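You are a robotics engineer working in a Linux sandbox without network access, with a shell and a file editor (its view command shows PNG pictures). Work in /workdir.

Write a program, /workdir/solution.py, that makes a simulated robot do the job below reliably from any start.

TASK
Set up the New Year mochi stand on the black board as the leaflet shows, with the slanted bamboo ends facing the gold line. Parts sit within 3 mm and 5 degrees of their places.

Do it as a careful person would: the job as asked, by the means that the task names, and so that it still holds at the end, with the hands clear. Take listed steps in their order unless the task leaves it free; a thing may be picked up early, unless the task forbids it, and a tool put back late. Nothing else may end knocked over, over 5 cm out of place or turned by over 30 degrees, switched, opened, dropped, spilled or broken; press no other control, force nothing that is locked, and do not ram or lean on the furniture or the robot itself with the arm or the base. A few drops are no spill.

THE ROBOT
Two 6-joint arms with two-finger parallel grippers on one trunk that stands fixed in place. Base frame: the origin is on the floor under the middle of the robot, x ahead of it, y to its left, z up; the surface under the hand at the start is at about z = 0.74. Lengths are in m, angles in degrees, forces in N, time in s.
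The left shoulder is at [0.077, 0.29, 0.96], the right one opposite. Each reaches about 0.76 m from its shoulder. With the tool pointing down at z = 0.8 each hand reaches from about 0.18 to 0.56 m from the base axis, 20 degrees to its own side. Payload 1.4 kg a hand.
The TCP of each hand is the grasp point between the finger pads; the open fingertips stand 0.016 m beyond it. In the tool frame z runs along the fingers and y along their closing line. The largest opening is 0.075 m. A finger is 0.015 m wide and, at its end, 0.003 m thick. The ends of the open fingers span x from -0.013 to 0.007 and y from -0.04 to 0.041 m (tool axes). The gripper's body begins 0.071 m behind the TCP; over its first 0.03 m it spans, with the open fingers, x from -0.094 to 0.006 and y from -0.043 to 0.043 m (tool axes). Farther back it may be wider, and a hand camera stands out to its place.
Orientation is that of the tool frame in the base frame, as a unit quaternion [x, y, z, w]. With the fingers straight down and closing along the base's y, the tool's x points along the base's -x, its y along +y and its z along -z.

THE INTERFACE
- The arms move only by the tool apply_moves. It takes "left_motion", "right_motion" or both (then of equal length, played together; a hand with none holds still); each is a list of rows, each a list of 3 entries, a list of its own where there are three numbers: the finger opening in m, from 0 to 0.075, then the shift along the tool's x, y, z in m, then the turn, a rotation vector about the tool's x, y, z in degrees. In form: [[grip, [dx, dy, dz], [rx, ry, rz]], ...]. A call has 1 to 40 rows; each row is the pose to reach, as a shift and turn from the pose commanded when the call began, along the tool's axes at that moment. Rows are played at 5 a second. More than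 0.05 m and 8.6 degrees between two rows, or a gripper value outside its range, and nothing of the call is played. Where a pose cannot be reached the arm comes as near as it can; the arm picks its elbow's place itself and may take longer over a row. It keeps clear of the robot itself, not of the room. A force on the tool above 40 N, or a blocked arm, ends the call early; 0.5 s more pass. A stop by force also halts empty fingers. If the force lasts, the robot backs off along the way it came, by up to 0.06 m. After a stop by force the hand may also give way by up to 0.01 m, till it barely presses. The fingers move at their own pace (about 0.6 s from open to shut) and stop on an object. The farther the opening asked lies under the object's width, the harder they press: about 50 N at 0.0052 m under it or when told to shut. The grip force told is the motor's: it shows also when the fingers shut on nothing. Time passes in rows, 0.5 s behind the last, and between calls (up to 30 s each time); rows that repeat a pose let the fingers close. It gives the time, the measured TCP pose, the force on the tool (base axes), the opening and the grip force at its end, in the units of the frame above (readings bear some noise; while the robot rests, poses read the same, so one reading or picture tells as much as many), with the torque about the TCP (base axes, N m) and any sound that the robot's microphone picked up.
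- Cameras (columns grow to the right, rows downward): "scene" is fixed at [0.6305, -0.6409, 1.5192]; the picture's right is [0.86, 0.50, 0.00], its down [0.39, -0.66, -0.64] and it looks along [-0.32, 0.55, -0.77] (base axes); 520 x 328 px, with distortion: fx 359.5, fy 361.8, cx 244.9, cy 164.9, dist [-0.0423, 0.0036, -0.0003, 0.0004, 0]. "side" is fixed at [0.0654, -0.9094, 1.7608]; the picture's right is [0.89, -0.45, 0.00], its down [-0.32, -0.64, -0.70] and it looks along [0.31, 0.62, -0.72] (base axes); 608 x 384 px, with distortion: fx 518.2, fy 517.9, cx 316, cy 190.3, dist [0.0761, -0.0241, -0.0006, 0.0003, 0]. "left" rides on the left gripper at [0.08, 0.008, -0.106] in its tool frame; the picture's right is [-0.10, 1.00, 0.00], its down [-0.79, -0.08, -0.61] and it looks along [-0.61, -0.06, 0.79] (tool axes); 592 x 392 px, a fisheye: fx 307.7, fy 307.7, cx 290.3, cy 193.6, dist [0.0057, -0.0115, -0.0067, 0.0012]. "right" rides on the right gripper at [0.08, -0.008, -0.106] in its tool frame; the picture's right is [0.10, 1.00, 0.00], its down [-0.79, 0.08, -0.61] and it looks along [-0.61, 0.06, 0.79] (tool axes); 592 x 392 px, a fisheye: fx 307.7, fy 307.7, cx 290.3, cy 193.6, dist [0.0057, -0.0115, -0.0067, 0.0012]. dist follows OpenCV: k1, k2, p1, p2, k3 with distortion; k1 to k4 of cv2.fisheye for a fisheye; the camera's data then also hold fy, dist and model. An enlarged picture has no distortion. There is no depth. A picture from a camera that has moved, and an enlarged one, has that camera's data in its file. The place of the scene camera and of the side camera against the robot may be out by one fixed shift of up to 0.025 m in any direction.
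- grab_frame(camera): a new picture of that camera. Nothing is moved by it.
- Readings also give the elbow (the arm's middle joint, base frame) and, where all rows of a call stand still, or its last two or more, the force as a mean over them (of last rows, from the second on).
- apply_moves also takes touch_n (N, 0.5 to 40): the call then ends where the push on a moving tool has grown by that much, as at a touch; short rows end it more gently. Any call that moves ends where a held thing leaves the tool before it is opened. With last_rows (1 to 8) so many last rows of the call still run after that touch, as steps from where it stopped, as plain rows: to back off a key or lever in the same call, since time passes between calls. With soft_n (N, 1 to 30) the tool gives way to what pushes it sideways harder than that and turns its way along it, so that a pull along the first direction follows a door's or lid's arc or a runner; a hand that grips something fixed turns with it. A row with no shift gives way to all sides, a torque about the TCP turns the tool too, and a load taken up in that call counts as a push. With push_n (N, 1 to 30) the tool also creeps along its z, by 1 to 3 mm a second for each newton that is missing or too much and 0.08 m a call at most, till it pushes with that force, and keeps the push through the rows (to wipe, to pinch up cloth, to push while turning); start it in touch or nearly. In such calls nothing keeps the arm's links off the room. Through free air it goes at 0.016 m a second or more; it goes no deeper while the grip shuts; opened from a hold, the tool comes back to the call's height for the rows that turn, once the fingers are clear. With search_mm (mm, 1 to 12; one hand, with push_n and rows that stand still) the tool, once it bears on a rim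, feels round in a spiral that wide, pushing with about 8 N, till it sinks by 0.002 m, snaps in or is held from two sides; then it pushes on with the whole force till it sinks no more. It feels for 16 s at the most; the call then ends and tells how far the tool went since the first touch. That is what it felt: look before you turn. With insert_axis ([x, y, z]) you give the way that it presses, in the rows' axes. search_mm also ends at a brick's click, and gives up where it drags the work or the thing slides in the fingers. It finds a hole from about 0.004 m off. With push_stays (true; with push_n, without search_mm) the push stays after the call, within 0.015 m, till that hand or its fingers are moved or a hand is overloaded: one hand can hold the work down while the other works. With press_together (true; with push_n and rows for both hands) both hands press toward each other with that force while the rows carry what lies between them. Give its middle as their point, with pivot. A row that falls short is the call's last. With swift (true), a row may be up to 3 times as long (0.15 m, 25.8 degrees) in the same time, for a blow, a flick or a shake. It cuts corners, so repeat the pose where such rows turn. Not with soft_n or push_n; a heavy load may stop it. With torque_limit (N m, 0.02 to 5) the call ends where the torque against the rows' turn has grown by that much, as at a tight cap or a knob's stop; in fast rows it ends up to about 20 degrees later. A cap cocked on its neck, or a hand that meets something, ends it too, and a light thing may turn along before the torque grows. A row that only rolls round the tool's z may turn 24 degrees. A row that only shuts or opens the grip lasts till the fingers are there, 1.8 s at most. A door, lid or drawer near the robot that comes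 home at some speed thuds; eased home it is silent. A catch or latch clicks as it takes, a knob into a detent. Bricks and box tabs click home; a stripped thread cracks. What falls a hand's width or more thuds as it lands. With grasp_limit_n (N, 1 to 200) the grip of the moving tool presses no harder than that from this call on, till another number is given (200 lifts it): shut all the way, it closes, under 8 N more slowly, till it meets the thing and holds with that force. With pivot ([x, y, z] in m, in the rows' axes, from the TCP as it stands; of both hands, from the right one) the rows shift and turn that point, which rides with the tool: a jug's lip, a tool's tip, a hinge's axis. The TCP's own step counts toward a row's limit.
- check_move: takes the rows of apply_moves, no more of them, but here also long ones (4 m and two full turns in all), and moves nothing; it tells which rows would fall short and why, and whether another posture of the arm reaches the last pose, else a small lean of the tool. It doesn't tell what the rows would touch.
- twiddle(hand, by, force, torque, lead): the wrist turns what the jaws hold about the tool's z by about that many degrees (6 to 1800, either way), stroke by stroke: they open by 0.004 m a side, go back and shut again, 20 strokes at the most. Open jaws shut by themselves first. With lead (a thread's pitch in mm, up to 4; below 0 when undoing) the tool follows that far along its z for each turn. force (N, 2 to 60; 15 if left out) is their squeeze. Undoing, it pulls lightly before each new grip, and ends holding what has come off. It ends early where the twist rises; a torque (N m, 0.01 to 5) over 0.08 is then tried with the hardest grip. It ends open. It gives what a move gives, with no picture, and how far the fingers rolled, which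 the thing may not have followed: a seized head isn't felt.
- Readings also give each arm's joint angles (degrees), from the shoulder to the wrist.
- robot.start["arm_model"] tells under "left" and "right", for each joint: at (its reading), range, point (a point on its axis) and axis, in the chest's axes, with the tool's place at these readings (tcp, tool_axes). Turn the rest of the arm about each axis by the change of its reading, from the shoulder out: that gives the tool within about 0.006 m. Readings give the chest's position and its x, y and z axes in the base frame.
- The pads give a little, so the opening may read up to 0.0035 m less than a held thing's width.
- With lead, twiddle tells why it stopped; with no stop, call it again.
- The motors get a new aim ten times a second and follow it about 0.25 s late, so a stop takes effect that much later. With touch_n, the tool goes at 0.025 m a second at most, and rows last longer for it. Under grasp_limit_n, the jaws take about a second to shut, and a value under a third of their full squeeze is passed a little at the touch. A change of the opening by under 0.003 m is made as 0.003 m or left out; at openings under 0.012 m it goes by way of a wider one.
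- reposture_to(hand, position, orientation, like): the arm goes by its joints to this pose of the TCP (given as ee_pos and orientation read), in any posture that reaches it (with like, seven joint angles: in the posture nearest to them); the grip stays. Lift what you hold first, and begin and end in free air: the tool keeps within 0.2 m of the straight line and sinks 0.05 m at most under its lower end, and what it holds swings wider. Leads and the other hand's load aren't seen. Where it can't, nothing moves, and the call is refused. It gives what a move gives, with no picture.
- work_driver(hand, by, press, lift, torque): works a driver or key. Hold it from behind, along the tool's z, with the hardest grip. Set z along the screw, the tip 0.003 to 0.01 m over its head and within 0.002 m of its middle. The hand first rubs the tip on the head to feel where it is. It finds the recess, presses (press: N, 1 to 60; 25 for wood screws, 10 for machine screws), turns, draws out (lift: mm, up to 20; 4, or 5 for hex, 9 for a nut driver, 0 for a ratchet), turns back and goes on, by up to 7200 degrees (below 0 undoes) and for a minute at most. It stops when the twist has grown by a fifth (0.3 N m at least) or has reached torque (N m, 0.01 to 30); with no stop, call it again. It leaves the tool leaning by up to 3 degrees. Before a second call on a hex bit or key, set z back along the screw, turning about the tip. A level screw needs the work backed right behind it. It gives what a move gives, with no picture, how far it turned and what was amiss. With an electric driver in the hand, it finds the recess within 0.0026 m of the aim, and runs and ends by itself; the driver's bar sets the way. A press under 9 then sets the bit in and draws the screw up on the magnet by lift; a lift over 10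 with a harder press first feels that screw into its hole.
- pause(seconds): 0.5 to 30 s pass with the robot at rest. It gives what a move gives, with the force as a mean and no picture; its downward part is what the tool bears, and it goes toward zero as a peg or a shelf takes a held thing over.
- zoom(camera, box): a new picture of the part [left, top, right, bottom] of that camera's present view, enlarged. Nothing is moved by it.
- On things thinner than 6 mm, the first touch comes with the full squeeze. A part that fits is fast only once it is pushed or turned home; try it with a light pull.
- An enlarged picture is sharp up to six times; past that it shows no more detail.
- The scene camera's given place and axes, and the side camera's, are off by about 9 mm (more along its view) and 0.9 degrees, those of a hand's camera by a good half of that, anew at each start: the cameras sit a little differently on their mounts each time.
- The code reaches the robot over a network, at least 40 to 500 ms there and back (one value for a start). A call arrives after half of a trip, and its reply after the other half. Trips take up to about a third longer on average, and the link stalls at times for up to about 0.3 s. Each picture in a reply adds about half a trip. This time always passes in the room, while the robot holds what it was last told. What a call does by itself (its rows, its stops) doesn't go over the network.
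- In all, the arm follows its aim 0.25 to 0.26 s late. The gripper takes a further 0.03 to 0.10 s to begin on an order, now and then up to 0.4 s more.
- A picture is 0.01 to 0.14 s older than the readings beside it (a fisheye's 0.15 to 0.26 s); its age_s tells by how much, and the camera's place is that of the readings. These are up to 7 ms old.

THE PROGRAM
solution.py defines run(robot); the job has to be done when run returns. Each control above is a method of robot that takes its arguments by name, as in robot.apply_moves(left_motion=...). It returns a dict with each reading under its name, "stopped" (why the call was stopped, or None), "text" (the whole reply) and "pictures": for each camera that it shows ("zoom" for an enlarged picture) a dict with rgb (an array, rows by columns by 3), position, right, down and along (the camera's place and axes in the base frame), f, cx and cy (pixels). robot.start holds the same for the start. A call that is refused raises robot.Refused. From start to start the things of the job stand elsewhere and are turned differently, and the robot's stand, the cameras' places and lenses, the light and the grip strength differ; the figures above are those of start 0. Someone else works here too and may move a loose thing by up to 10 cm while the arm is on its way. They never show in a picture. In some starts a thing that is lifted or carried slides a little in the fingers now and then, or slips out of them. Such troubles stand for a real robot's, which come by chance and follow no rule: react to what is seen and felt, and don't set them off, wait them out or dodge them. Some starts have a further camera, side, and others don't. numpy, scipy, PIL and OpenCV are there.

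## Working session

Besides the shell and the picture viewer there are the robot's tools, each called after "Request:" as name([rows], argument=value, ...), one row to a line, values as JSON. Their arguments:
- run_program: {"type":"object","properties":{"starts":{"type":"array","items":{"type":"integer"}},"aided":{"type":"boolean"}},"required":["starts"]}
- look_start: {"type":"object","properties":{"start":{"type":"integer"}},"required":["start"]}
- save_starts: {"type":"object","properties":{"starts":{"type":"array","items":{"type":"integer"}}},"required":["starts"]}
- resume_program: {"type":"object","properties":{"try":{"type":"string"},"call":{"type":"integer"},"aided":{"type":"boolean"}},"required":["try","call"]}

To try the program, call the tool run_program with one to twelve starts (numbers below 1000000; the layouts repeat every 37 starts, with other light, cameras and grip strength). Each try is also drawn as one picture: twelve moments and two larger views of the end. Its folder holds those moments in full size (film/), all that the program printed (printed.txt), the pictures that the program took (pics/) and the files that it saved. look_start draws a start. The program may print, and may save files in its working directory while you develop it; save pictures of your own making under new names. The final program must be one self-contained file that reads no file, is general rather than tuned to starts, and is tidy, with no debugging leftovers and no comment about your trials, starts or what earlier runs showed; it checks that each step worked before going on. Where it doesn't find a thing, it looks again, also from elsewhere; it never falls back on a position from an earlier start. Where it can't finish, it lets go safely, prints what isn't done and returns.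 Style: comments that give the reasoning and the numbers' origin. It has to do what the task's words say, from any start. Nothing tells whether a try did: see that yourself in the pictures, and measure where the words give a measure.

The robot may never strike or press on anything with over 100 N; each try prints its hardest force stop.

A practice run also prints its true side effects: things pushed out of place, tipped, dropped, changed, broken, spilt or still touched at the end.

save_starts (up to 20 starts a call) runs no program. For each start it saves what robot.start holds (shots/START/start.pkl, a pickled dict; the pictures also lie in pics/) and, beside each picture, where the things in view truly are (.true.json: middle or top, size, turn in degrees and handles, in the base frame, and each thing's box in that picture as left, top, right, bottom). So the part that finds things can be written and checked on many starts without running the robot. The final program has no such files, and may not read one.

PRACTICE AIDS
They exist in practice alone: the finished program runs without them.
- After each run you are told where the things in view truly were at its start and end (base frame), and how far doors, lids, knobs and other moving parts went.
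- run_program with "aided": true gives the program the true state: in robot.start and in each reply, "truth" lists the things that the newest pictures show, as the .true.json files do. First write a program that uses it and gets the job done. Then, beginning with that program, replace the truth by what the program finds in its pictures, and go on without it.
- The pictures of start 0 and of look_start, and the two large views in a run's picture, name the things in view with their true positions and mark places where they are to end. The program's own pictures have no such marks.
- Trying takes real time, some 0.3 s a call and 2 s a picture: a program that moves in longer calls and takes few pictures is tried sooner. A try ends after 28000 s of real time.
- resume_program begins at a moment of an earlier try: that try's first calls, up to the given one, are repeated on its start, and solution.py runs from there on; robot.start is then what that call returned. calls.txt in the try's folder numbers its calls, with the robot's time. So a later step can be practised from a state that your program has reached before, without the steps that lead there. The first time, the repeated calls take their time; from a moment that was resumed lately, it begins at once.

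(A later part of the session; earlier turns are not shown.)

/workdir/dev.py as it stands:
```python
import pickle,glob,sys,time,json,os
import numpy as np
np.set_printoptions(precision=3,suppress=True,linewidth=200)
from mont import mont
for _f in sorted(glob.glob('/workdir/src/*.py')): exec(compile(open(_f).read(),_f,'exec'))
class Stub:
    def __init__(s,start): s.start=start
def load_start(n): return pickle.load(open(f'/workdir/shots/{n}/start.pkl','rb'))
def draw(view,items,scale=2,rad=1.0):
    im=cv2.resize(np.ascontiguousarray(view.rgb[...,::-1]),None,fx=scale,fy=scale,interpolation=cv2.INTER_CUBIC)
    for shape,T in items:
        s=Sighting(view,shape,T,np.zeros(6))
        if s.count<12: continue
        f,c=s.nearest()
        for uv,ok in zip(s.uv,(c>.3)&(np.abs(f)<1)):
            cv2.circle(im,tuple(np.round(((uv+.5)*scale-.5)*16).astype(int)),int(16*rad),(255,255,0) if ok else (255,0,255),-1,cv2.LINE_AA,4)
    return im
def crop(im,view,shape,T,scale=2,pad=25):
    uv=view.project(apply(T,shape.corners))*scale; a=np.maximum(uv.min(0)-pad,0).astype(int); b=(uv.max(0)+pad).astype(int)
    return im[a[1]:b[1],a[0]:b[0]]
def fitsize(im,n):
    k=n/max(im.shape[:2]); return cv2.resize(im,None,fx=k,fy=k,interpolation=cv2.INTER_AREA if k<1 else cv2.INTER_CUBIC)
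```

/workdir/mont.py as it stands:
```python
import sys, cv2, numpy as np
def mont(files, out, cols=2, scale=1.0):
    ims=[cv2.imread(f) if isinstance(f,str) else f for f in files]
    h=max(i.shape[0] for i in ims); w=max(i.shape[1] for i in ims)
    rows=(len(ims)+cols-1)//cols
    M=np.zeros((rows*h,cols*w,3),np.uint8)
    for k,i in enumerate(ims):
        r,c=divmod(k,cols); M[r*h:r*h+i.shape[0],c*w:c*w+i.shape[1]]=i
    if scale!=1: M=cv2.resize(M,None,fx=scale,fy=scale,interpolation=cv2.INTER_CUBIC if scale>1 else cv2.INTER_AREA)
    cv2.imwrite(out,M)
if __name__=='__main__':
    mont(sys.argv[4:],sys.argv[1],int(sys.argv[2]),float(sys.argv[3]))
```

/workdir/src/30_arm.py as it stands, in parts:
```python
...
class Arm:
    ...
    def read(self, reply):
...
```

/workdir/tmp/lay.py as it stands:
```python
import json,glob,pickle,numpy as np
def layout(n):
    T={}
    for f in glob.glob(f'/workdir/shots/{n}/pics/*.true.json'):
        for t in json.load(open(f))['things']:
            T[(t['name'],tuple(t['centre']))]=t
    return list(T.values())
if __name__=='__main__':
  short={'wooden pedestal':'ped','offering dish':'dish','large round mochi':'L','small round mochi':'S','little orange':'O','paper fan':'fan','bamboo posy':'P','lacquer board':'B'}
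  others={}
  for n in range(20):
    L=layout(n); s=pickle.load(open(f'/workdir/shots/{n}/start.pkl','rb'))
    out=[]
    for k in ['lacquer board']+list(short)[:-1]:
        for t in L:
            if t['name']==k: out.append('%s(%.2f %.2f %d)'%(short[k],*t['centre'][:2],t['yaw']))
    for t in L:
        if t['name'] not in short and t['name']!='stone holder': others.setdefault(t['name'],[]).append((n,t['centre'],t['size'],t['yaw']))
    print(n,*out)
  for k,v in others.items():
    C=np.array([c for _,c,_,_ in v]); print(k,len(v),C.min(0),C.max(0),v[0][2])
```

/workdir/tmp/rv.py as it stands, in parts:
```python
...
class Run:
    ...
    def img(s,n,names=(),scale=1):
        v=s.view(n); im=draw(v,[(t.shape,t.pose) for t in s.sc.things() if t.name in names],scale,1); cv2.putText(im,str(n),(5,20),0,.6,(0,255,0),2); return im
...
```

Request:
run_program(starts=[0,3,4,7,8,10,14,15,16,18,46,56], aided=true)

```text
start 0: the program ran to its end; ended at 137 s after 67 calls; force stops 0; side effects: none; picture: runs/013_start0/film.png
truly, at the start (base frame, m): wooden pedestal middle [0.487, 0.238, 0.764], turned 9.0 degrees; offering dish middle [0.378, 0.134, 0.753], turned -95.0 degrees; large round mochi middle [0.344, -0.281, 0.751], turned -64.0 degrees; small round mochi middle [0.45, -0.319, 0.749], turned 103.0 degrees; little orange middle [0.328, -0.056, 0.752], turned 90.0 degrees; paper fan middle [0.547, -0.341, 0.827], turned -122.0 degrees; bamboo posy middle [0.321, 0.301, 0.791], turned -132.0 degrees; bamboo posy middle [0.347, -0.435, 0.791], turned -126.0 degrees; lacquer board middle [0.458, -0.095, 0.756], turned -90.0 degrees
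truly, at the end (base frame, m): wooden pedestal middle [0.452, -0.095, 0.786], turned 90.0 degrees; offering dish middle [0.452, -0.095, 0.815], turned -180.0 degrees; large round mochi middle [0.344, -0.281, 0.751], turned -64.0 degrees; small round mochi middle [0.45, -0.319, 0.749], turned 103.0 degrees; little orange middle [0.328, -0.056, 0.752], turned 90.0 degrees; paper fan middle [0.547, -0.341, 0.827], turned -122.0 degrees; bamboo posy middle [0.321, 0.301, 0.791], turned -132.0 degrees; bamboo posy middle [0.347, -0.435, 0.791], turned -126.0 degrees; lacquer board middle [0.458, -0.095, 0.756], turned -90.0 degrees; thumb nut middle [0.352, 0.535, 0.749], turned 90.0 degrees; thumb nut middle [0.352, 0.615, 0.749], turned 90.0 degrees; wooden pusher middle [0.442, 0.515, 0.768], turned 90.0 degrees; wooden pusher middle [0.442, 0.6, 0.768], turned 90.0 degrees; stone holder middle [0.548, -0.342, 0.757], turned -122.0 degrees; mochi stand leaflet middle [0.727, -0.188, 0.873], turned -87.0 degrees; wooden pusher middle [0.522, 0.565, 0.768], turned 90.0 degrees
EXC me} toward its place")
<run_path>.Trouble: no grip takes the large mochi toward its place

start 3: the program ran to its end; ended at 137 s after 74 calls; force stops 0; side effects: none; picture: runs/013_start3/film.png
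truly, at the start (base frame, m): wooden pedestal middle [0.399, 0.427, 0.764], turned 128.0 degrees; offering dish middle [0.565, 0.303, 0.753], turned -111.0 degrees; large round mochi middle [0.35, -0.227, 0.751], turned 178.0 degrees; small round mochi middle [0.606, -0.316, 0.749], turned 107.0 degrees; little orange middle [0.314, 0.037, 0.752], turned -41.0 degrees; paper fan middle [0.493, -0.302, 0.827], turned -117.0 degrees; bamboo posy middle [0.389, 0.219, 0.791], turned -6.0 degrees; bamboo posy middle [0.316, -0.107, 0.791], turned 9.0 degrees; lacquer board middle [0.458, 0.005, 0.756], turned -90.0 degrees; stone holder middle [0.494, -0.303, 0.757], turned -117.0 degrees; wooden pusher middle [0.442, 0.615, 0.768], turned 90.0 degrees; thumb nut middle [0.352, 0.635, 0.749], turned 90.0 degrees
truly, at the end (base frame, m): wooden pedestal middle [0.452, 0.005, 0.786], turned 90.0 degrees; offering dish middle [0.452, 0.005, 0.815], turned -90.0 degrees; large round mochi middle [0.35, -0.227, 0.751], turned 178.0 degrees; small round mochi middle [0.606, -0.316, 0.749], turned 107.0 degrees; little orange middle [0.314, 0.037, 0.752], turned -41.0 degrees; paper fan middle [0.493, -0.302, 0.827], turned -117.0 degrees; bamboo posy middle [0.389, 0.219, 0.791], turned -6.0 degrees; bamboo posy middle [0.316, -0.107, 0.791], turned 9.0 degrees; lacquer board middle [0.458, 0.005, 0.756], turned -90.0 degrees; teacup lid middle [0.32, -0.64, 0.755], turned 90.0 degrees; stone holder middle [0.494, -0.303, 0.757], turned -117.0 degrees; mochi stand leaflet middle [0.735, -0.004, 0.873], turned -89.0 degrees; blue teacup middle [0.29, -0.75, 0.773], turned 90.0 degrees; wooden saucer middle [0.42, -0.73, 0.748], turned 90.0 degrees
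EXC me} toward its place")
<run_path>.Trouble: no grip takes the large mochi toward its place

start 4: the program ran to its end; ended at 159 s after 78 calls; force stops 0; side effects: none; picture: runs/013_start4/film.png
truly, at the start (base frame, m): wooden pedestal middle [0.339, 0.121, 0.764], turned 131.0 degrees; offering dish middle [0.563, 0.184, 0.753], turned 42.0 degrees; large round mochi middle [0.378, -0.321, 0.751], turned -11.0 degrees; small round mochi middle [0.317, -0.033, 0.749], turned -17.0 degrees; little orange middle [0.487, -0.447, 0.752], turned -113.0 degrees; paper fan middle [0.486, -0.358, 0.827], turned -55.0 degrees; bamboo posy middle [0.436, 0.199, 0.791], turned 154.0 degrees; bamboo posy middle [0.36, -0.456, 0.791], turned -20.0 degrees; stone holder middle [0.487, -0.357, 0.757], turned -55.0 degrees; lacquer board middle [0.458, -0.095, 0.756], turned -90.0 degrees; mochi stand leaflet middle [0.717, -0.127, 0.873], turned -95.0 degrees
truly, at the end (base frame, m): wooden pedestal middle [0.452, -0.095, 0.786], turned 90.0 degrees; offering dish middle [0.452, -0.096, 0.815], turned 0.0 degrees; large round mochi middle [0.378, -0.321, 0.751], turned -11.0 degrees; small round mochi middle [0.317, -0.033, 0.749], turned -17.0 degrees; little orange middle [0.487, -0.447, 0.752], turned -113.0 degrees; paper fan middle [0.486, -0.358, 0.827], turned -55.0 degrees; bamboo posy middle [0.436, 0.199, 0.791], turned 154.0 degrees; bamboo posy middle [0.36, -0.456, 0.791], turned -20.0 degrees; lacquer board middle [0.458, -0.095, 0.756], turned -90.0 degrees; stone holder middle [0.487, -0.357, 0.757], turned -55.0 degrees; mochi stand leaflet middle [0.717, -0.127, 0.873], turned -95.0 degrees; teacup lid middle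 [0.32, -0.74, 0.755], turned 90.0 degrees; blue teacup middle [0.29, -0.85, 0.773], turned 90.0 degrees; wooden saucer middle [0.42, -0.83, 0.748], turned 90.0 degrees
EXC me} toward its place")
<run_path>.Trouble: no grip takes the large mochi toward its place

start 7: the program ran to its end; ended at 154 s after 67 calls; force stops 0; side effects: none; picture: runs/013_start7/film.png
truly, at the start (base frame, m): wooden pedestal middle [0.448, 0.345, 0.764], turned -73.0 degrees; offering dish middle [0.338, 0.34, 0.753], turned -81.0 degrees; large round mochi middle [0.412, -0.438, 0.751], turned 53.0 degrees; small round mochi middle [0.325, -0.284, 0.749], turned -18.0 degrees; little orange middle [0.338, -0.167, 0.752], turned 81.0 degrees; paper fan middle [0.547, -0.241, 0.827], turned -110.0 degrees; bamboo posy middle [0.316, 0.003, 0.791], turned 118.0 degrees; bamboo posy middle [0.342, -0.071, 0.791], turned -13.0 degrees; lacquer board middle [0.458, -0.045, 0.756], turned -90.0 degrees; stone holder middle [0.548, -0.241, 0.757], turned -110.0 degrees; mochi stand leaflet middle [0.673, 0.043, 0.873], turned -82.0 degrees
truly, at the end (base frame, m): wooden pedestal middle [0.452, -0.045, 0.786], turned 180.0 degrees; offering dish middle [0.452, -0.045, 0.815], turned 180.0 degrees; large round mochi middle [0.412, -0.438, 0.751], turned 53.0 degrees; small round mochi middle [0.325, -0.284, 0.749], turned -18.0 degrees; little orange middle [0.338, -0.167, 0.752], turned 81.0 degrees; paper fan middle [0.547, -0.241, 0.827], turned -110.0 degrees; bamboo posy middle [0.316, 0.003, 0.791], turned 118.0 degrees; bamboo posy middle [0.342, -0.071, 0.791], turned -13.0 degrees; lacquer board middle [0.458, -0.045, 0.756], turned -90.0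 degrees; mochi stand leaflet middle [0.673, 0.043, 0.873], turned -82.0 degrees; stone holder middle [0.548, -0.241, 0.757], turned -110.0 degrees; teacup lid middle [0.32, -0.69, 0.755], turned 90.0 degrees; blue teacup middle [0.29, -0.8, 0.773], turned 90.0 degrees; wooden saucer middle [0.42, -0.78, 0.748], turned 90.0 degrees
EXC me} toward its place")
<run_path>.Trouble: no grip takes the large mochi toward its place

start 8: the program ran to its end; ended at 151 s after 79 calls; force stops 0; side effects: none; picture: runs/013_start8/film.png
truly, at the start (base frame, m): wooden pedestal middle [0.319, 0.114, 0.764], turned -100.0 degrees; offering dish middle [0.408, 0.253, 0.753], turned -31.0 degrees; large round mochi middle [0.575, -0.459, 0.751], turned 112.0 degrees; small round mochi middle [0.353, -0.506, 0.749], turned -24.0 degrees; little orange middle [0.419, -0.272, 0.752], turned -72.0 degrees; paper fan middle [0.491, -0.342, 0.827], turned -108.0 degrees; bamboo posy middle [0.567, 0.289, 0.791], turned 54.0 degrees; bamboo posy middle [0.334, -0.288, 0.791], turned 126.0 degrees; stone holder middle [0.493, -0.342, 0.757], turned -108.0 degrees; lacquer board middle [0.458, -0.095, 0.756], turned -90.0 degrees; mochi stand leaflet middle [0.722, -0.059, 0.873], turned -92.0 degrees
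truly, at the end (base frame, m): wooden pedestal middle [0.452, -0.095, 0.786], turned 180.0 degrees; offering dish middle [0.452, -0.096, 0.815], turned -90.0 degrees; large round mochi middle [0.575, -0.459, 0.751], turned 112.0 degrees; small round mochi middle [0.353, -0.506, 0.749], turned -24.0 degrees; little orange middle [0.419, -0.272, 0.752], turned -72.0 degrees; paper fan middle [0.491, -0.342, 0.827], turned -108.0 degrees; bamboo posy middle [0.567, 0.289, 0.791], turned 54.0 degrees; bamboo posy middle [0.334, -0.288, 0.791], turned 126.0 degrees; lacquer board middle [0.458, -0.095, 0.756], turned -90.0 degrees; stone holder middle [0.493, -0.342, 0.757], turned -108.0 degrees; mochi stand leaflet middle [0.722, -0.059, 0.873], turned -92.0 degrees; teacup lid middle [0.32, -0.74, 0.755], turned 90.0 degrees; blue teacup middle [0.29, -0.85, 0.773], turned 90.0 degrees; wooden saucer middle [0.42, -0.83, 0.748], turned 90.0 degrees
EXC me} toward its place")
<run_path>.Trouble: no grip takes the large mochi toward its place

start 10: the program ran to its end; ended at 138 s after 72 calls; force stops 0; side effects: none; picture: runs/013_start10/film.png
truly, at the start (base frame, m): wooden pedestal middle [0.385, 0.189, 0.764], turned -107.0 degrees; offering dish middle [0.505, 0.368, 0.753], turned -80.0 degrees; large round mochi middle [0.397, -0.375, 0.751], turned -114.0 degrees; small round mochi middle [0.294, -0.103, 0.749], turned 179.0 degrees; little orange middle [0.509, -0.292, 0.752], turned -86.0 degrees; paper fan middle [0.588, -0.319, 0.827], turned -114.0 degrees; bamboo posy middle [0.361, 0.274, 0.791], turned 72.0 degrees; bamboo posy middle [0.32, -0.208, 0.791], turned -25.0 degrees; lacquer board middle [0.458,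 -0.045, 0.756], turned -90.0 degrees; stone holder middle [0.589, -0.32, 0.757], turned -114.0 degrees
truly, at the end (base frame, m): wooden pedestal middle [0.452, -0.045, 0.786], turned 0.0 degrees; offering dish middle [0.451, -0.045, 0.815], turned -90.0 degrees; large round mochi middle [0.397, -0.375, 0.751], turned -114.0 degrees; small round mochi middle [0.294, -0.103, 0.749], turned 179.0 degrees; little orange middle [0.509, -0.292, 0.752], turned -86.0 degrees; paper fan middle [0.588, -0.319, 0.827], turned -114.0 degrees; bamboo posy middle [0.361, 0.274, 0.791], turned 72.0 degrees; bamboo posy middle [0.32, -0.208, 0.791], turned -25.0 degrees; lacquer board middle [0.458, -0.045, 0.756], turned -90.0 degrees; mochi stand leaflet middle [0.696, 0.019, 0.873], turned -86.0 degrees; teacup lid middle [0.32, -0.69, 0.755], turned 90.0 degrees; stone holder middle [0.589, -0.32, 0.757], turned -114.0 degrees; blue teacup middle [0.29, -0.8, 0.773], turned 90.0 degrees; wooden saucer middle [0.42, -0.78, 0.748], turned 90.0 degrees
EXC me} toward its place")
<run_path>.Trouble: no grip takes the large mochi toward its place

start 14: the program ran to its end; ended at 137 s after 65 calls; force stops 0; side effects: none; picture: runs/013_start14/film.png
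truly, at the start (base frame, m): wooden pedestal middle [0.32, -0.099, 0.764], turned -131.0 degrees; offering dish middle [0.381, 0.203, 0.753], turned 87.0 degrees; large round mochi middle [0.541, -0.426, 0.751], turned 168.0 degrees; small round mochi middle [0.349, -0.289, 0.749], turned 140.0 degrees; little orange middle [0.345, -0.472, 0.752], turned -72.0 degrees; paper fan middle [0.551, -0.333, 0.827], turned -119.0 degrees; bamboo posy middle [0.32, 0.04, 0.791], turned 99.0 degrees; bamboo posy middle [0.462, -0.276, 0.791], turned 84.0 degrees; lacquer board middle [0.458, -0.045, 0.756], turned -90.0 degrees; stone holder middle [0.553, -0.334, 0.757], turned -119.0 degrees; mochi stand leaflet middle [0.687, -0.038, 0.873], turned -100.0 degrees; teacup lid middle [0.32, -0.69, 0.755], turned 90.0 degrees
truly, at the end (base frame, m): wooden pedestal middle [0.452, -0.045, 0.786], turned 180.0 degrees; offering dish middle [0.452, -0.045, 0.815], turned 0.0 degrees; large round mochi middle [0.541, -0.426, 0.751], turned 168.0 degrees; small round mochi middle [0.349, -0.289, 0.749], turned 140.0 degrees; little orange middle [0.345, -0.472, 0.752], turned -72.0 degrees; paper fan middle [0.551, -0.333, 0.827], turned -119.0 degrees; bamboo posy middle [0.32, 0.04, 0.791], turned 99.0 degrees; bamboo posy middle [0.462, -0.276, 0.791], turned 84.0 degrees; lacquer board middle [0.458, -0.045, 0.756], turned -90.0 degrees; mochi stand leaflet middle [0.687, -0.038, 0.873], turned -100.0 degrees; teacup lid middle [0.32, -0.69, 0.755], turned 90.0 degrees; stone holder middle [0.553, -0.334, 0.757], turned -119.0 degrees; blue teacup middle [0.29, -0.8, 0.773], turned 90.0 degrees; wooden saucer middle [0.42, -0.78, 0.748], turned 90.0 degrees
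EXC me} toward its place")
<run_path>.Trouble: no grip takes the large mochi toward its place

start 15: the program ran to its end; ended at 170 s after 103 calls; force stops 0; side effects: none; picture: runs/013_start15/film.png
truly, at the start (base frame, m): wooden pedestal middle [0.426, 0.079, 0.764], turned -175.0 degrees; offering dish middle [0.603, 0.241, 0.753], turned 93.0 degrees; large round mochi middle [0.396, -0.083, 0.751], turned 135.0 degrees; small round mochi middle [0.417, -0.235, 0.749], turned 96.0 degrees; little orange middle [0.399, -0.164, 0.752], turned -119.0 degrees; paper fan middle [0.613, -0.335, 0.827], turned -122.0 degrees; bamboo posy middle [0.502, 0.085, 0.791], turned -70.0 degrees; bamboo posy middle [0.528, -0.43, 0.791], turned 63.0 degrees; lacquer board middle [0.558, -0.095, 0.756], turned -90.0 degrees; stone holder middle [0.614, -0.336, 0.757], turned -122.0 degrees
truly, at the end (base frame, m): wooden pedestal middle [0.552, -0.095, 0.786], turned -180.0 degrees; offering dish middle [0.551, -0.095, 0.815], turned 90.0 degrees; large round mochi middle [0.396, -0.083, 0.751], turned 135.0 degrees; small round mochi middle [0.417, -0.235, 0.749], turned 96.0 degrees; little orange middle [0.399, -0.164, 0.752], turned -119.0 degrees; paper fan middle [0.613, -0.335, 0.827], turned -122.0 degrees; bamboo posy middle [0.502, 0.085, 0.791], turned -70.0 degrees; bamboo posy middle [0.528, -0.43, 0.791], turned 63.0 degrees; lacquer board middle [0.558, -0.095, 0.756], turned -90.0 degrees; mochi stand leaflet middle [0.806, -0.087, 0.873], turned -91.0 degrees; stone holder middle [0.614, -0.336, 0.757], turned -122.0 degrees; teacup lid middle [0.42, -0.74, 0.755], turned 90.0 degrees; blue teacup middle [0.39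, -0.85, 0.773], turned 90.0 degrees
EXC me} toward its place")
<run_path>.Trouble: no grip takes the large mochi toward its place

start 16: the program ran to its end; ended at 177 s after 104 calls; force stops 0; side effects: ny large is still touched; picture: runs/013_start16/film.png
truly, at the start (base frame, m): wooden pedestal middle [0.544, 0.346, 0.764], turned 9.0 degrees; offering dish middle [0.512, 0.191, 0.753], turned 0.0 degrees; large round mochi middle [0.659, -0.239, 0.751], turned -22.0 degrees; small round mochi middle [0.417, -0.443, 0.749], turned -168.0 degrees; little orange middle [0.334, -0.06, 0.752], turned 74.0 degrees; paper fan middle [0.448, -0.237, 0.827], turned -99.0 degrees; bamboo posy middle [0.385, 0.179, 0.791], turned 142.0 degrees; bamboo posy middle [0.531, -0.297, 0.791], turned -178.0 degrees; lacquer board middle [0.458, -0.045, 0.756], turned -90.0 degrees; teacup lid middle [0.32, -0.69, 0.755], turned 90.0 degrees; stone holder middle [0.45, -0.237, 0.757], turned -99.0 degrees; blue teacup middle [0.29, -0.8, 0.773], turned 90.0 degrees; mochi stand leaflet middle [0.704, 0.033, 0.873], turned -88.0 degrees
truly, at the end (base frame, m): wooden pedestal middle [0.452, -0.045, 0.786], turned 0.0 degrees; offering dish middle [0.453, -0.045, 0.815], turned 0.0 degrees; large round mochi middle [0.661, -0.239, 0.752], turned -21.0 degrees; small round mochi middle [0.417, -0.443, 0.749], turned -168.0 degrees; little orange middle [0.334, -0.06, 0.752], turned 74.0 degrees; paper fan middle [0.448, -0.237, 0.827], turned -99.0 degrees; bamboo posy middle [0.385, 0.179, 0.791], turned 142.0 degrees; bamboo posy middle [0.531, -0.297, 0.791], turned -178.0 degrees; stone holder middle [0.45, -0.237, 0.757], turned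 -99.0 degrees; lacquer board middle [0.458, -0.045, 0.756], turned -90.0 degrees; thumb nut middle [0.352, 0.585, 0.749], turned 90.0 degrees; mochi stand leaflet middle [0.704, 0.033, 0.873], turned -88.0 degrees; thumb nut middle [0.352, 0.665, 0.749], turned 90.0 degrees; wooden pusher middle [0.442, 0.565, 0.768], turned 90.0 degrees; wooden pusher middle [0.442, 0.65, 0.768], turned 90.0 degrees; wooden pusher middle [0.522, 0.615, 0.768], turned 90.0 degrees
EXC m on the {part.name}")
<run_path>.Trouble: the fingers closed to 52 mm on the large mochi

start 18: the program did not end by itself; ended at 35 s after 20 calls; force stops 0; side effects: none; picture: runs/013_start18/film.png
truly, at the start (base frame, m): wooden pedestal middle [0.371, 0.17, 0.764], turned -46.0 degrees; offering dish middle [0.525, 0.334, 0.753], turned 172.0 degrees; large round mochi middle [0.389, -0.184, 0.751], turned -148.0 degrees; small round mochi middle [0.371, -0.03, 0.749], turned -134.0 degrees; little orange middle [0.353, 0.073, 0.752], turned 137.0 degrees; paper fan middle [0.502, -0.196, 0.827], turned -116.0 degrees; bamboo posy middle [0.399, 0.39, 0.791], turned -81.0 degrees; bamboo posy middle [0.686, -0.258, 0.791], turned -18.0 degrees; lacquer board middle [0.508, 0.005, 0.756], turned -90.0 degrees; stone holder middle [0.503, -0.197, 0.757], turned -116.0 degrees
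truly, at the end (base frame, m): wooden pedestal middle [0.371, 0.17, 0.764], turned -46.0 degrees; offering dish middle [0.525, 0.334, 0.753], turned 172.0 degrees; large round mochi middle [0.389, -0.184, 0.751], turned -148.0 degrees; small round mochi middle [0.371, -0.03, 0.749], turned -134.0 degrees; little orange middle [0.353, 0.073, 0.752], turned 137.0 degrees; paper fan middle [0.502, -0.196, 0.827], turned -116.0 degrees; bamboo posy middle [0.399, 0.39, 0.791], turned -81.0 degrees; bamboo posy middle [0.686, -0.258, 0.791], turned -18.0 degrees; stone holder middle [0.503, -0.197, 0.757], turned -116.0 degrees; thumb nut middle [0.402, 0.635, 0.749], turned 90.0 degrees; lacquer board middle [0.508, 0.005, 0.756], turned -90.0 degrees; thumb nut middle [0.402, 0.715, 0.749], turned 90.0 degrees; wooden pusher middle [0.492, 0.615, 0.768], turned 90.0 degrees; wooden pusher middle [0.492, 0.7, 0.768], turned 90.0 degrees; wooden pusher middle [0.572, 0.665, 0.768], turned 90.0 degrees

start 46: the program ran to its end; ended at 175 s after 95 calls; force stops 0; side effects: none; picture: runs/013_start46/film.png
truly, at the start (base frame, m): wooden pedestal middle [0.343, 0.33, 0.764], turned 171.0 degrees; offering dish middle [0.512, 0.289, 0.753], turned 136.0 degrees; large round mochi middle [0.324, 0.047, 0.751], turned 98.0 degrees; small round mochi middle [0.41, -0.329, 0.749], turned 54.0 degrees; little orange middle [0.447, -0.408, 0.752], turned -58.0 degrees; paper fan middle [0.529, -0.24, 0.827], turned -101.0 degrees; bamboo posy middle [0.319, 0.129, 0.791], turned -75.0 degrees; bamboo posy middle [0.306, -0.426, 0.791], turned 50.0 degrees; lacquer board middle [0.458, -0.045, 0.756], turned -90.0 degrees; stone holder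 middle [0.531, -0.24, 0.757], turned -101.0 degrees
truly, at the end (base frame, m): wooden pedestal middle [0.452, -0.045, 0.786], turned -180.0 degrees; offering dish middle [0.452, -0.046, 0.815], turned 90.0 degrees; large round mochi middle [0.324, 0.047, 0.751], turned 98.0 degrees; small round mochi middle [0.41, -0.329, 0.749], turned 54.0 degrees; little orange middle [0.447, -0.408, 0.752], turned -58.0 degrees; paper fan middle [0.529, -0.24, 0.827], turned -101.0 degrees; bamboo posy middle [0.319, 0.129, 0.791], turned -75.0 degrees; bamboo posy middle [0.306, -0.426, 0.791], turned 50.0 degrees; lacquer board middle [0.458, -0.045, 0.756], turned -90.0 degrees; thumb nut middle [0.352, 0.585, 0.749], turned 90.0 degrees; stone holder middle [0.531, -0.24, 0.757], turned -101.0 degrees; thumb nut middle [0.352, 0.665, 0.749], turned 90.0 degrees; wooden pusher middle [0.442, 0.565, 0.768], turned 90.0 degrees; mochi stand leaflet middle [0.719, -0.068, 0.873], turned -93.0 degrees; wooden pusher middle [0.442, 0.65, 0.768], turned 90.0 degrees; wooden pusher middle [0.522, 0.615, 0.768], turned 90.0 degrees
EXC me} toward its place")
<run_path>.Trouble: no grip takes the large mochi toward its place

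start 56: the program ran to its end; ended at 139 s after 65 calls; force stops 0; side effects: none; picture: runs/013_start56/film.png
truly, at the start (base frame, m): wooden pedestal middle [0.327, 0.243, 0.764], turned 4.0 degrees; offering dish middle [0.606, 0.38, 0.753], turned 158.0 degrees; large round mochi middle [0.322, 0.14, 0.751], turned -56.0 degrees; small round mochi middle [0.338, -0.137, 0.749], turned -169.0 degrees; little orange middle [0.32, 0.043, 0.752], turned 102.0 degrees; paper fan middle [0.511, -0.204, 0.827], turned -89.0 degrees; bamboo posy middle [0.362, 0.338, 0.791], turned -89.0 degrees; bamboo posy middle [0.406, -0.073, 0.791], turned 74.0 degrees; lacquer board middle [0.458, 0.105, 0.756], turned -90.0 degrees; stone holder middle [0.512, -0.204, 0.757], turned -89.0 degrees; wooden pusher middle [0.442, 0.715, 0.768], turned 90.0 degrees; thumb nut middle [0.352, 0.735, 0.749], turned 90.0 degrees; mochi stand leaflet middle [0.686, 0.025, 0.873], turned -91.0 degrees
truly, at the end (base frame, m): wooden pedestal middle [0.452, 0.105, 0.786], turned 0.0 degrees; offering dish middle [0.453, 0.105, 0.815], turned 90.0 degrees; large round mochi middle [0.322, 0.14, 0.751], turned -56.0 degrees; small round mochi middle [0.338, -0.137, 0.749], turned -169.0 degrees; little orange middle [0.32, 0.043, 0.752], turned 102.0 degrees; paper fan middle [0.511, -0.204, 0.827], turned -89.0 degrees; bamboo posy middle [0.362, 0.338, 0.791], turned -89.0 degrees; bamboo posy middle [0.406, -0.073, 0.791], turned 74.0 degrees; lacquer board middle [0.458, 0.105, 0.756], turned -90.0 degrees; teacup lid middle [0.32, -0.54, 0.755], turned 90.0 degrees; blue teacup middle [0.29, -0.65, 0.773], turned 90.0 degrees; mochi stand leaflet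 middle [0.686, 0.025, 0.873], turned -91.0 degrees; wooden saucer middle [0.42, -0.63, 0.748], turned 90.0 degrees; stone holder middle [0.512, -0.204, 0.757], turned -89.0 degrees
EXC me} toward its place")
<run_path>.Trouble: no grip takes the large mochi toward its place
```

```bash
cd /workdir && ls runs/013_start18 && cat runs/013_start18/printed.txt | tail -5; cat runs/013_start18/log.txt; tail -3 runs/013_start18/calls.txt | cut -c1-200; free -m; nproc; cat /sys/fs/cgroup/memory.max /sys/fs/cgroup/memory.events 2>/dev/null; python3 tmp/p1.py 0; grep -A8 "PLAN large" runs/013_start16/log.txt | cut -c1-200; grep -h END runs/013*/log.txt | tr '\n' ';'
```

```text
calls.txt
calls_text.txt
film
film.png
log.txt
pics
printed.txt
solution.py
calibrated True [4, 4] 2 @20 t35
  find dish 8 q0.88 n436 (0.541 0.335 82) est-truth 0.9 -0.5 z0.2 yaw -0.6 lean 0.1/0
  find large mochi 8 q1.00 n80 (0.411 -0.184 -1) est-truth 0.6 0.3 z-1.8 yaw 0.0 lean 0.0/0
  find small mochi 8 q0.95 n59 (0.391 -0.029 1) est-truth 0.4 1.0 z-1.0 yaw 0.0 lean 0.0/0
  find orange 8 q0.96 n157 (0.372 0.073 -133) est-truth 0.1 0.5 z-1.0 yaw -0.3 lean 0.3/0
  find fan 8 q0.87 n316 (0.526 -0.196 -25) est-truth 1.8 -1.0 z-1.4 yaw 0.2 lean 0.4/1
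  find posy 8 q0.71 n396 (0.415 0.390 -79) est-truth 1.7 0.3 z0.2 yaw -88.5 lean 0.7/0
  find posy 8 q0.66 n532 (0.709 -0.256 69) est-truth 0.4 -1.3 z1.0 yaw -3.4 lean 0.2/0
18 32.7 s grab_frame
19 35.0 s apply_moves
20 35.1 s grab_frame
               total        used        free      shared  buff/cache   available
Mem:            3984         342        3274          13         591        3642
Swap:              0           0           0
2
0 4s ped l 0.3 29°/61>29°/36 | dis r 0.2 19°/38>19°/57 | lar r 1.7 19°/38>19°/53 | sma r 1.2 19°/60>19°/51 | ora r 1.0 0°/40>0°/19 | fan* r 0.3 35°/16>35°/19 | fan* r 0.3 35°/19>35°/19 | fan* r 0.3 35°/19>35°/19 | pos l 0.7 19°/38>19°/16 | pos r 0.5 19°/35>19°/26
PLAN large mochi @97 t163 right cost 2.6 40/27 > 40/64 goal [0.0, 0.0, 51.0] 
  measure large mochi @100 t170 q0.96 n121 [-0.9 0.2 2.2 | -0.3 0.2 -0.0] est-truth 0.7 -0.3 z0.8 yaw 0.0 lean 0.3/0
  approach @101 t174 [-0.8 -0.6 -0.3 | -0.2 0.0 0.3]
  measure large mochi @103 t174 q0.92 n102 [-0.1 0.2 0.0 | 0.0 -0.0 0.0] est-truth 0.6 -0.1 z0.9 yaw 0.0 lean 0.3/0
   !! stopped 104 stopped in row 3 (right hand): the held thing left the tool; the commanded pose is now the measured one
  grip @104 t177 51.5 -> 51.8 mm 1.0 N
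  feels False 51.8 mm 1.0 N
TROUBLE @104 t177 the fingers closed to 52 mm on the large mochi
Traceback (most recent call last):
END @67 t137 cpu 26;END @72 t137 cpu 28;END @65 t137 cpu 30;END @103 t169 cpu 32;END @104 t177 cpu 30;END @74 t137 cpu 31;END @78 t158 cpu 32;END @95 t175 cpu 30;END @65 t138 cpu 28;END @67 t153 cpu 29;END @79 t150 cpu 27;
```

```bash
cd /workdir && cat > tmp/g1.py <<'EOF'
import re,sys
run,a,b=sys.argv[1],int(sys.argv[2]),int(sys.argv[3]); side=sys.argv[4]
out=[]
for blk in open(f'/workdir/runs/{run}/calls_text.txt').read().split('--- ')[1:]:
    n=int(blk.split()[0])
    if a<=n<=b and 'gripper_width' in blk and side+'_motion' in blk.split('\n')[0]:
        g=lambda k:re.search(side+'_'+k+r': (.*)',blk).group(1)
        out.append('%d:%s/%s%s'%(n,g('gripper_width'),g('grasp_force'),'!' if 'left the tool' in blk else ''))
print(run,' '.join(out))
EOF
python3 tmp/g1.py 012_start19 66 132 left; python3 tmp/g1.py 012_start9 80 115 left;python3 tmp/g1.py 012_start9 80 115 right; python3 tmp/g1.py 012_start16 70 80 right;  python3 tmp/g1.py 012_start0 78 90 right; grep -A22 -e '--- 104' runs/013_start16/calls_text.txt | grep -v ^left | cut -c1-200; grep -rn "grasp_limit" exp/*.py | cut -c1-160 | head
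```

```text
012_start19 68:0.051/1.9! 69:0.051/1.4 71:0.051/2.3 74:0.051/2.4 75:0.051/2.3 76:0.051/2.0 79:0.051/2.2 82:0.051/2.6 83:0.051/1.8 84:0.051/2.8 85:0.051/2.7 86:0.051/1.7 89:0.051/2.1 92:0.051/2.8 93:0.051/1.8 94:0.051/2.6 95:0.051/1.9 96:0.051/2.2 99:0.051/2.6 102:0.051/2.1 103:0.051/2.9 104:0.051/2.1 105:0.051/2.5 106:0.051/1.8 109:0.071/0.2 110:0.071/0.1 113:0.058/0.2 116:0.058/0.0 119:0.058/0.1 120:0.0364/4.1! 121:0.0364/4.3 123:0.0364/3.9 126:0.0364/4.0 127:0.0364/4.4 128:0.0364/4.0 131:0.0574/0.0 132:0.0574/0.0
012_start9 
012_start9 82:0.0515/1.9! 83:0.0515/1.7 85:0.0515/2.3 88:0.0515/1.9 89:0.0515/1.3 90:0.0515/2.1 93:0.0714/0.1 94:0.0714/0.0 97:0.0554/0.1 100:0.0554/0.1 103:0.0365/3.4! 104:0.0365/3.8 106:0.0365/4.3 109:0.0365/3.7 110:0.0365/3.4 111:0.0365/3.8 114:0.0566/0.1 115:0.0566/0.2
012_start16 72:0.0709/0.1 73:0.0518/0.4! 74:0.0515/0.1 76:0.0515/0.1
012_start0 80:0.0709/0.0 81:0.0516/9.0 82:0.049/3.7!
--- 104 apply_moves right_motion=3 rows, last [0.0515, 0.0, 0.0, 0.0, -0.0, -0.0, 0.0] grasp_limit_n=4
time_s: 177.1
right_ee_pos: [0.658, -0.2434, 0.7609]
right_orientation: [-0.433, 0.83, 0.148, 0.319]
right_contact_force: [0.7, 0.2, 0.5]
right_mean force: [-6.91, -0.17, 1.14]
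right_moment: [-0.01, 0.02, 0.0]
right_gripper_width: 0.0518
right_grasp_force: 1.0
right_joint angles: [-0.3, 71.7, 0.0, 46.4, 33.9, 58.3, -47.4]
right_elbow: [0.3309, -0.3008, 1.0428]
right joints allow a turn about the tool's z of: [40.0, -70.0]
chest position: [-0.0002, 0.0001, 0.9599]
chest axes: [[1.0, 0.0, 0.0], [0.0, 1.0, 0.0], [0.0, 0.0, 1.0]]
exp/g1.py:9:        print('limit',n,g(.071),g(0,1,grasp_limit_n=n),[g(0,1) for _ in range(5)]); z()
```

```bash
cd /workdir && cat > tmp/v1.py <<'EOF'
from rv import *
R=Run(sys.argv[1]); names=sys.argv[2].split(',') if sys.argv[2]!='-' else ()
mont([fitsize(R.img(int(n),names),520) for n in sys.argv[3:]],'tmp/s.png',3)
EOF
python3 tmp/v1.py 013_start16 "large mochi" 102 103; ls runs/013_start16/film; python3 - <<'EOF'
import cv2,glob
a=cv2.imread('/workdir/tmp/s.png'); f=sorted(glob.glob('/workdir/runs/013_start16/film/*'))
print(a.shape,[(x.split('/')[-1],cv2.imread(x).shape) for x in f[-3:]])
EOF
```

```text
00_0s.png
01_11s.png
02_25s.png
03_60s.png
04_75s.png
05_89s.png
06_98s.png
07_111s.png
08_124s.png
09_145s.png
10_163s.png
11_177s.png
(520, 1560, 3) [('09_145s.png', (400, 640, 3)), ('10_163s.png', (400, 640, 3)), ('11_177s.png', (400, 640, 3))]
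```

```bash
cd /workdir && cat > exp/g5.py <<'EOF'
import numpy as np, cv2
from scipy.spatial.transform import Rotation
def run(robot):
    f=open('log.txt','w')
    S={'r':robot.grab_frame(camera='right')}
    def P(*a): print(*a,file=f,flush=True)
    def mv(g,d=(0,0,0),rows=3,**k):
        R=Rotation.from_quat(S['r']['right_orientation']).as_matrix(); d=R.T@np.array(d)*1e-3
        r=S['r']=robot.apply_moves(right_motion=[[g,(d*min(1,(i+1)/max(rows-2,1))).tolist(),[0,0,0]] for i in range(rows)],**k)
        return '%.1f/%.1f%s'%(r['right_gripper_width']*1e3,r['right_grasp_force'],'!' if r['stopped'] else '')
    def tr(tag):
        r=robot.zoom(camera='right',box=[190,120,400,330]); cv2.imwrite(f'z_{tag}.png',r['pictures']['zoom']['rgb'][...,::-1])
        t=[t for t in r['truth'] if t['name']=='large round mochi'][0]
        return tag,t['centre'],t['size'],t.get('tilt'),S['r']['right_ee_pos']
    P(tr('a'))
    P('slow',mv(.060,grasp_limit_n=4),mv(.057),mv(.054),tr('b'),mv(.051),mv(.051),mv(.051),tr('c'))
    P('lift',mv(.051,(0,0,20),8),mv(.051),tr('d'),mv(.051,(0,0,-20),8),mv(.071),tr('e'))
    P('limit3',mv(.060,grasp_limit_n=3),mv(0.,grasp_limit_n=3),mv(0.),mv(0.),tr('f'))
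    P('lift',mv(0.,(0,0,20),8),mv(0.),tr('g'),mv(0.,(0,0,-20),8),mv(.071),tr('h'))
    P('hard',mv(0.,grasp_limit_n=12),mv(0.),mv(0.),tr('i'),mv(.071),mv(.071,rows=10),tr('j'))
EOF
cp exp/g5.py solution.py
```

```text
(no output)
```

Request:
resume_program(try="013_start16", call=103, aided=true)

```text
start 16: the program crashed; ended at 175 s after 2 calls; force stops 0; side effects: none; picture: runs/014_start16/film.png
truly, at the start (base frame, m): wooden pedestal middle [0.544, 0.346, 0.764], turned 9.0 degrees; offering dish middle [0.512, 0.191, 0.753], turned 0.0 degrees; large round mochi middle [0.659, -0.239, 0.751], turned -22.0 degrees; small round mochi middle [0.417, -0.443, 0.749], turned -168.0 degrees; little orange middle [0.334, -0.06, 0.752], turned 74.0 degrees; paper fan middle [0.448, -0.237, 0.827], turned -99.0 degrees; bamboo posy middle [0.385, 0.179, 0.791], turned 142.0 degrees; bamboo posy middle [0.531, -0.297, 0.791], turned -178.0 degrees; lacquer board middle [0.458, -0.045, 0.756], turned -90.0 degrees; teacup lid middle [0.32, -0.69, 0.755], turned 90.0 degrees; stone holder middle [0.45, -0.237, 0.757], turned -99.0 degrees; blue teacup middle [0.29, -0.8, 0.773], turned 90.0 degrees; mochi stand leaflet middle [0.704, 0.033, 0.873], turned -88.0 degrees
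truly, at the end (base frame, m): wooden pedestal middle [0.452, -0.045, 0.786], turned 0.0 degrees; offering dish middle [0.453, -0.045, 0.815], turned 0.0 degrees; large round mochi middle [0.659, -0.239, 0.751], turned -22.0 degrees; small round mochi middle [0.417, -0.443, 0.749], turned -168.0 degrees; little orange middle [0.334, -0.06, 0.752], turned 74.0 degrees; paper fan middle [0.448, -0.237, 0.827], turned -99.0 degrees; bamboo posy middle [0.385, 0.179, 0.791], turned 142.0 degrees; bamboo posy middle [0.531, -0.297, 0.791], turned -178.0 degrees; stone holder middle [0.45, -0.237, 0.757], turned -99.0 degrees; lacquer board middle [0.458, -0.045, 0.756], turned -90.0 degrees; thumb nut middle [0.352, 0.585, 0.749], turned 90.0 degrees; mochi stand leaflet middle [0.704, 0.033, 0.873], turned -88.0 degrees; thumb nut middle [0.352, 0.665, 0.749], turned 90.0 degrees; wooden pusher middle [0.442, 0.565, 0.768], turned 90.0 degrees; wooden pusher middle [0.442, 0.65, 0.768], turned 90.0 degrees; wooden pusher middle [0.522, 0.615, 0.768], turned 90.0 degrees
Traceback (most recent call last):
  File "solution.py", line 15, in run
    P(tr('a'))
      ~~^^^^^
  File "solution.py", line 14, in tr
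    return tag,t['centre'],t['size'],t.get('tilt'),S['r']['right_ee_pos']
                                                   ~~~~~~^^^^^^^^^^^^^^^^
KeyError: 'right_ee_pos'
```

```bash
cd /workdir && sed -i "s/S={'r':robot.grab_frame(camera='right')}/S={'r':robot.pause(seconds=0.5)}/" exp/g5.py && cp exp/g5.py solution.py
```

```text
(no output)
```

Request:
resume_program(try="013_start16", call=103, aided=true)

```text
start 16: the program ran to its end; ended at 213 s after 34 calls; force stops 0; side effects: none; picture: runs/015_start16/film.png
truly, at the start (base frame, m): wooden pedestal middle [0.544, 0.346, 0.764], turned 9.0 degrees; offering dish middle [0.512, 0.191, 0.753], turned 0.0 degrees; large round mochi middle [0.659, -0.239, 0.751], turned -22.0 degrees; small round mochi middle [0.417, -0.443, 0.749], turned -168.0 degrees; little orange middle [0.334, -0.06, 0.752], turned 74.0 degrees; paper fan middle [0.448, -0.237, 0.827], turned -99.0 degrees; bamboo posy middle [0.385, 0.179, 0.791], turned 142.0 degrees; bamboo posy middle [0.531, -0.297, 0.791], turned -178.0 degrees; lacquer board middle [0.458, -0.045, 0.756], turned -90.0 degrees; teacup lid middle [0.32, -0.69, 0.755], turned 90.0 degrees; stone holder middle [0.45, -0.237, 0.757], turned -99.0 degrees; blue teacup middle [0.29, -0.8, 0.773], turned 90.0 degrees; mochi stand leaflet middle [0.704, 0.033, 0.873], turned -88.0 degrees
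truly, at the end (base frame, m): wooden pedestal middle [0.452, -0.045, 0.786], turned 0.0 degrees; offering dish middle [0.453, -0.045, 0.815], turned 0.0 degrees; large round mochi middle [0.662, -0.239, 0.751], turned -20.0 degrees; small round mochi middle [0.417, -0.443, 0.749], turned -168.0 degrees; little orange middle [0.334, -0.06, 0.752], turned 74.0 degrees; paper fan middle [0.448, -0.237, 0.827], turned -99.0 degrees; bamboo posy middle [0.385, 0.179, 0.791], turned 142.0 degrees; bamboo posy middle [0.531, -0.297, 0.791], turned -178.0 degrees; stone holder middle [0.45, -0.237, 0.757], turned -99.0 degrees; lacquer board middle [0.458, -0.045, 0.756], turned -90.0 degrees; mochi stand leaflet middle [0.704, 0.033, 0.873], turned -88.0 degrees; thumb nut middle [0.352, 0.585, 0.749], turned 90.0 degrees; thumb nut middle [0.352, 0.665, 0.749], turned 90.0 degrees; wooden pusher middle [0.442, 0.565, 0.768], turned 90.0 degrees; wooden pusher middle [0.442, 0.65, 0.768], turned 90.0 degrees; wooden pusher middle [0.522, 0.615, 0.768], turned 90.0 degrees
```

```bash
cd /workdir && cat runs/015_start16/log.txt; python3 - <<'EOF'
import cv2
from mont import mont
ims=[]
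for t in 'acdfgij':
    im=cv2.resize(cv2.imread(f'/workdir/runs/015_start16/z_{t}.png'),(330,330)); cv2.putText(im,t,(5,25),0,1,(0,255,0),2); ims.append(im)
mont(ims,'tmp/s.png',4)
EOF
```

```text
('a', [0.659, -0.239, 0.751], [0.058, 0.055, 0.023], 0, [0.6556, -0.243, 0.7607])
slow 60.5/0.2 56.5/0.0 52.6/1.0 ('b', [0.659, -0.238, 0.752], [0.058, 0.055, 0.023], 0, [0.6561, -0.2421, 0.7606]) 51.1/0.9 51.1/1.0 51.1/1.5 ('c', [0.66, -0.238, 0.752], [0.058, 0.055, 0.023], 0, [0.6564, -0.2418, 0.7603])
lift 51.1/0.7 51.1/1.6 ('d', [0.658, -0.238, 0.753], [0.058, 0.055, 0.023], 0, [0.6546, -0.2416, 0.7631]) 51.1/1.3 70.9/0.0 ('e', [0.659, -0.237, 0.751], [0.058, 0.055, 0.023], 0, [0.6581, -0.2413, 0.761])
limit3 60.8/0.0 47.5/2.4 47.9/2.4 47.9/2.3 ('f', [0.663, -0.238, 0.752], [0.058, 0.055, 0.023], 0, [0.6613, -0.2408, 0.7615])
lift 47.9/2.4 47.9/2.0 ('g', [0.659, -0.238, 0.752], [0.058, 0.055, 0.023], 1, [0.6578, -0.2404, 0.7627]) 47.5/2.9 70.6/0.0 ('h', [0.66, -0.238, 0.751], [0.058, 0.055, 0.023], 0, [0.6615, -0.24, 0.7629])
hard 46.4/14.3 41.0/8.7 41.0/8.8 ('i', [0.662, -0.239, 0.752], [0.058, 0.055, 0.023], 0, [0.6616, -0.2394, 0.7628]) 71.3/0.1 71.3/0.1 ('j', [0.662, -0.239, 0.751], [0.058, 0.055, 0.023], 0, [0.6614, -0.2391, 0.7624])
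```

View /workdir/tmp/s.png

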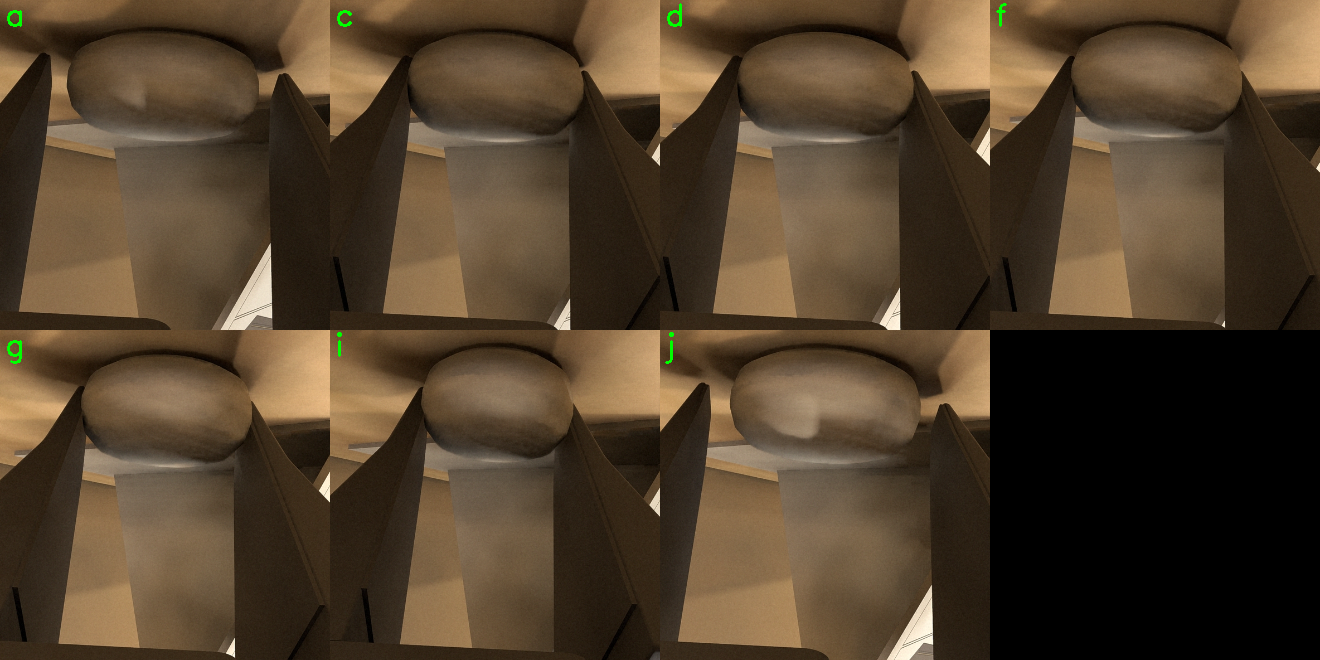

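```bash
cd /workdir && cat exp/g1.py | cut -c1-220; grep -l "^limit" runs/*/printed.txt | head; cat $(grep -l "^limit" runs/*/printed.txt | head -1) | cut -c1-250 | head -20
```

```text
def run(robot):
    def g(o,rows=2,**k):
        r=robot.apply_moves(left_motion=[[o,[0,0,0],[0,0,0]]]*rows,**k); return '%.1f/%.1f'%(r['left_gripper_width']*1000,r['left_grasp_force'])
    def z(): robot.zoom(camera='left',box=[200,80,380,260])
    z()
    print('pos',[g(o/1000) for o in (62,58.5,55,55,51.5,51.5)]); z()
    for o in (54,53,52): print('direct',o,g(.071),[g(o/1000) for _ in range(3)])
    for n in (2,3):
        print('limit',n,g(.071),g(0,1,grasp_limit_n=n),[g(0,1) for _ in range(5)]); z()
    print('limit 3, 51',g(.071),[g(.051,1) for _ in range(4)])
    print(g(.071)); z()
runs/011_start19/printed.txt
pos ['61.5/0.0', '58.5/0.1', '54.7/0.8', '54.7/1.1', '51.1/2.5', '51.1/3.1']
direct 54 71.1/0.0 ['53.1/1.7', '53.1/1.7', '53.1/1.6']
direct 53 71.1/0.0 ['51.9/2.1', '51.9/1.8', '51.9/2.1']
direct 52 71.0/0.1 ['50.3/3.1', '52.4/1.1', '52.4/1.2']
limit 2 71.4/0.0 49.8/1.9 ['49.8/3.0', '49.8/2.5', '49.8/2.0', '49.8/2.3', '49.8/1.1']
limit 3 70.8/0.0 51.7/8.0 ['49.4/2.1', '49.4/2.5', '49.4/2.8', '49.4/2.5', '49.4/2.7']
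limit 3, 51 71.4/0.1 ['50.0/2.2', '50.0/2.1', '50.0/2.2', '50.0/2.0']
71.0/0.0
```

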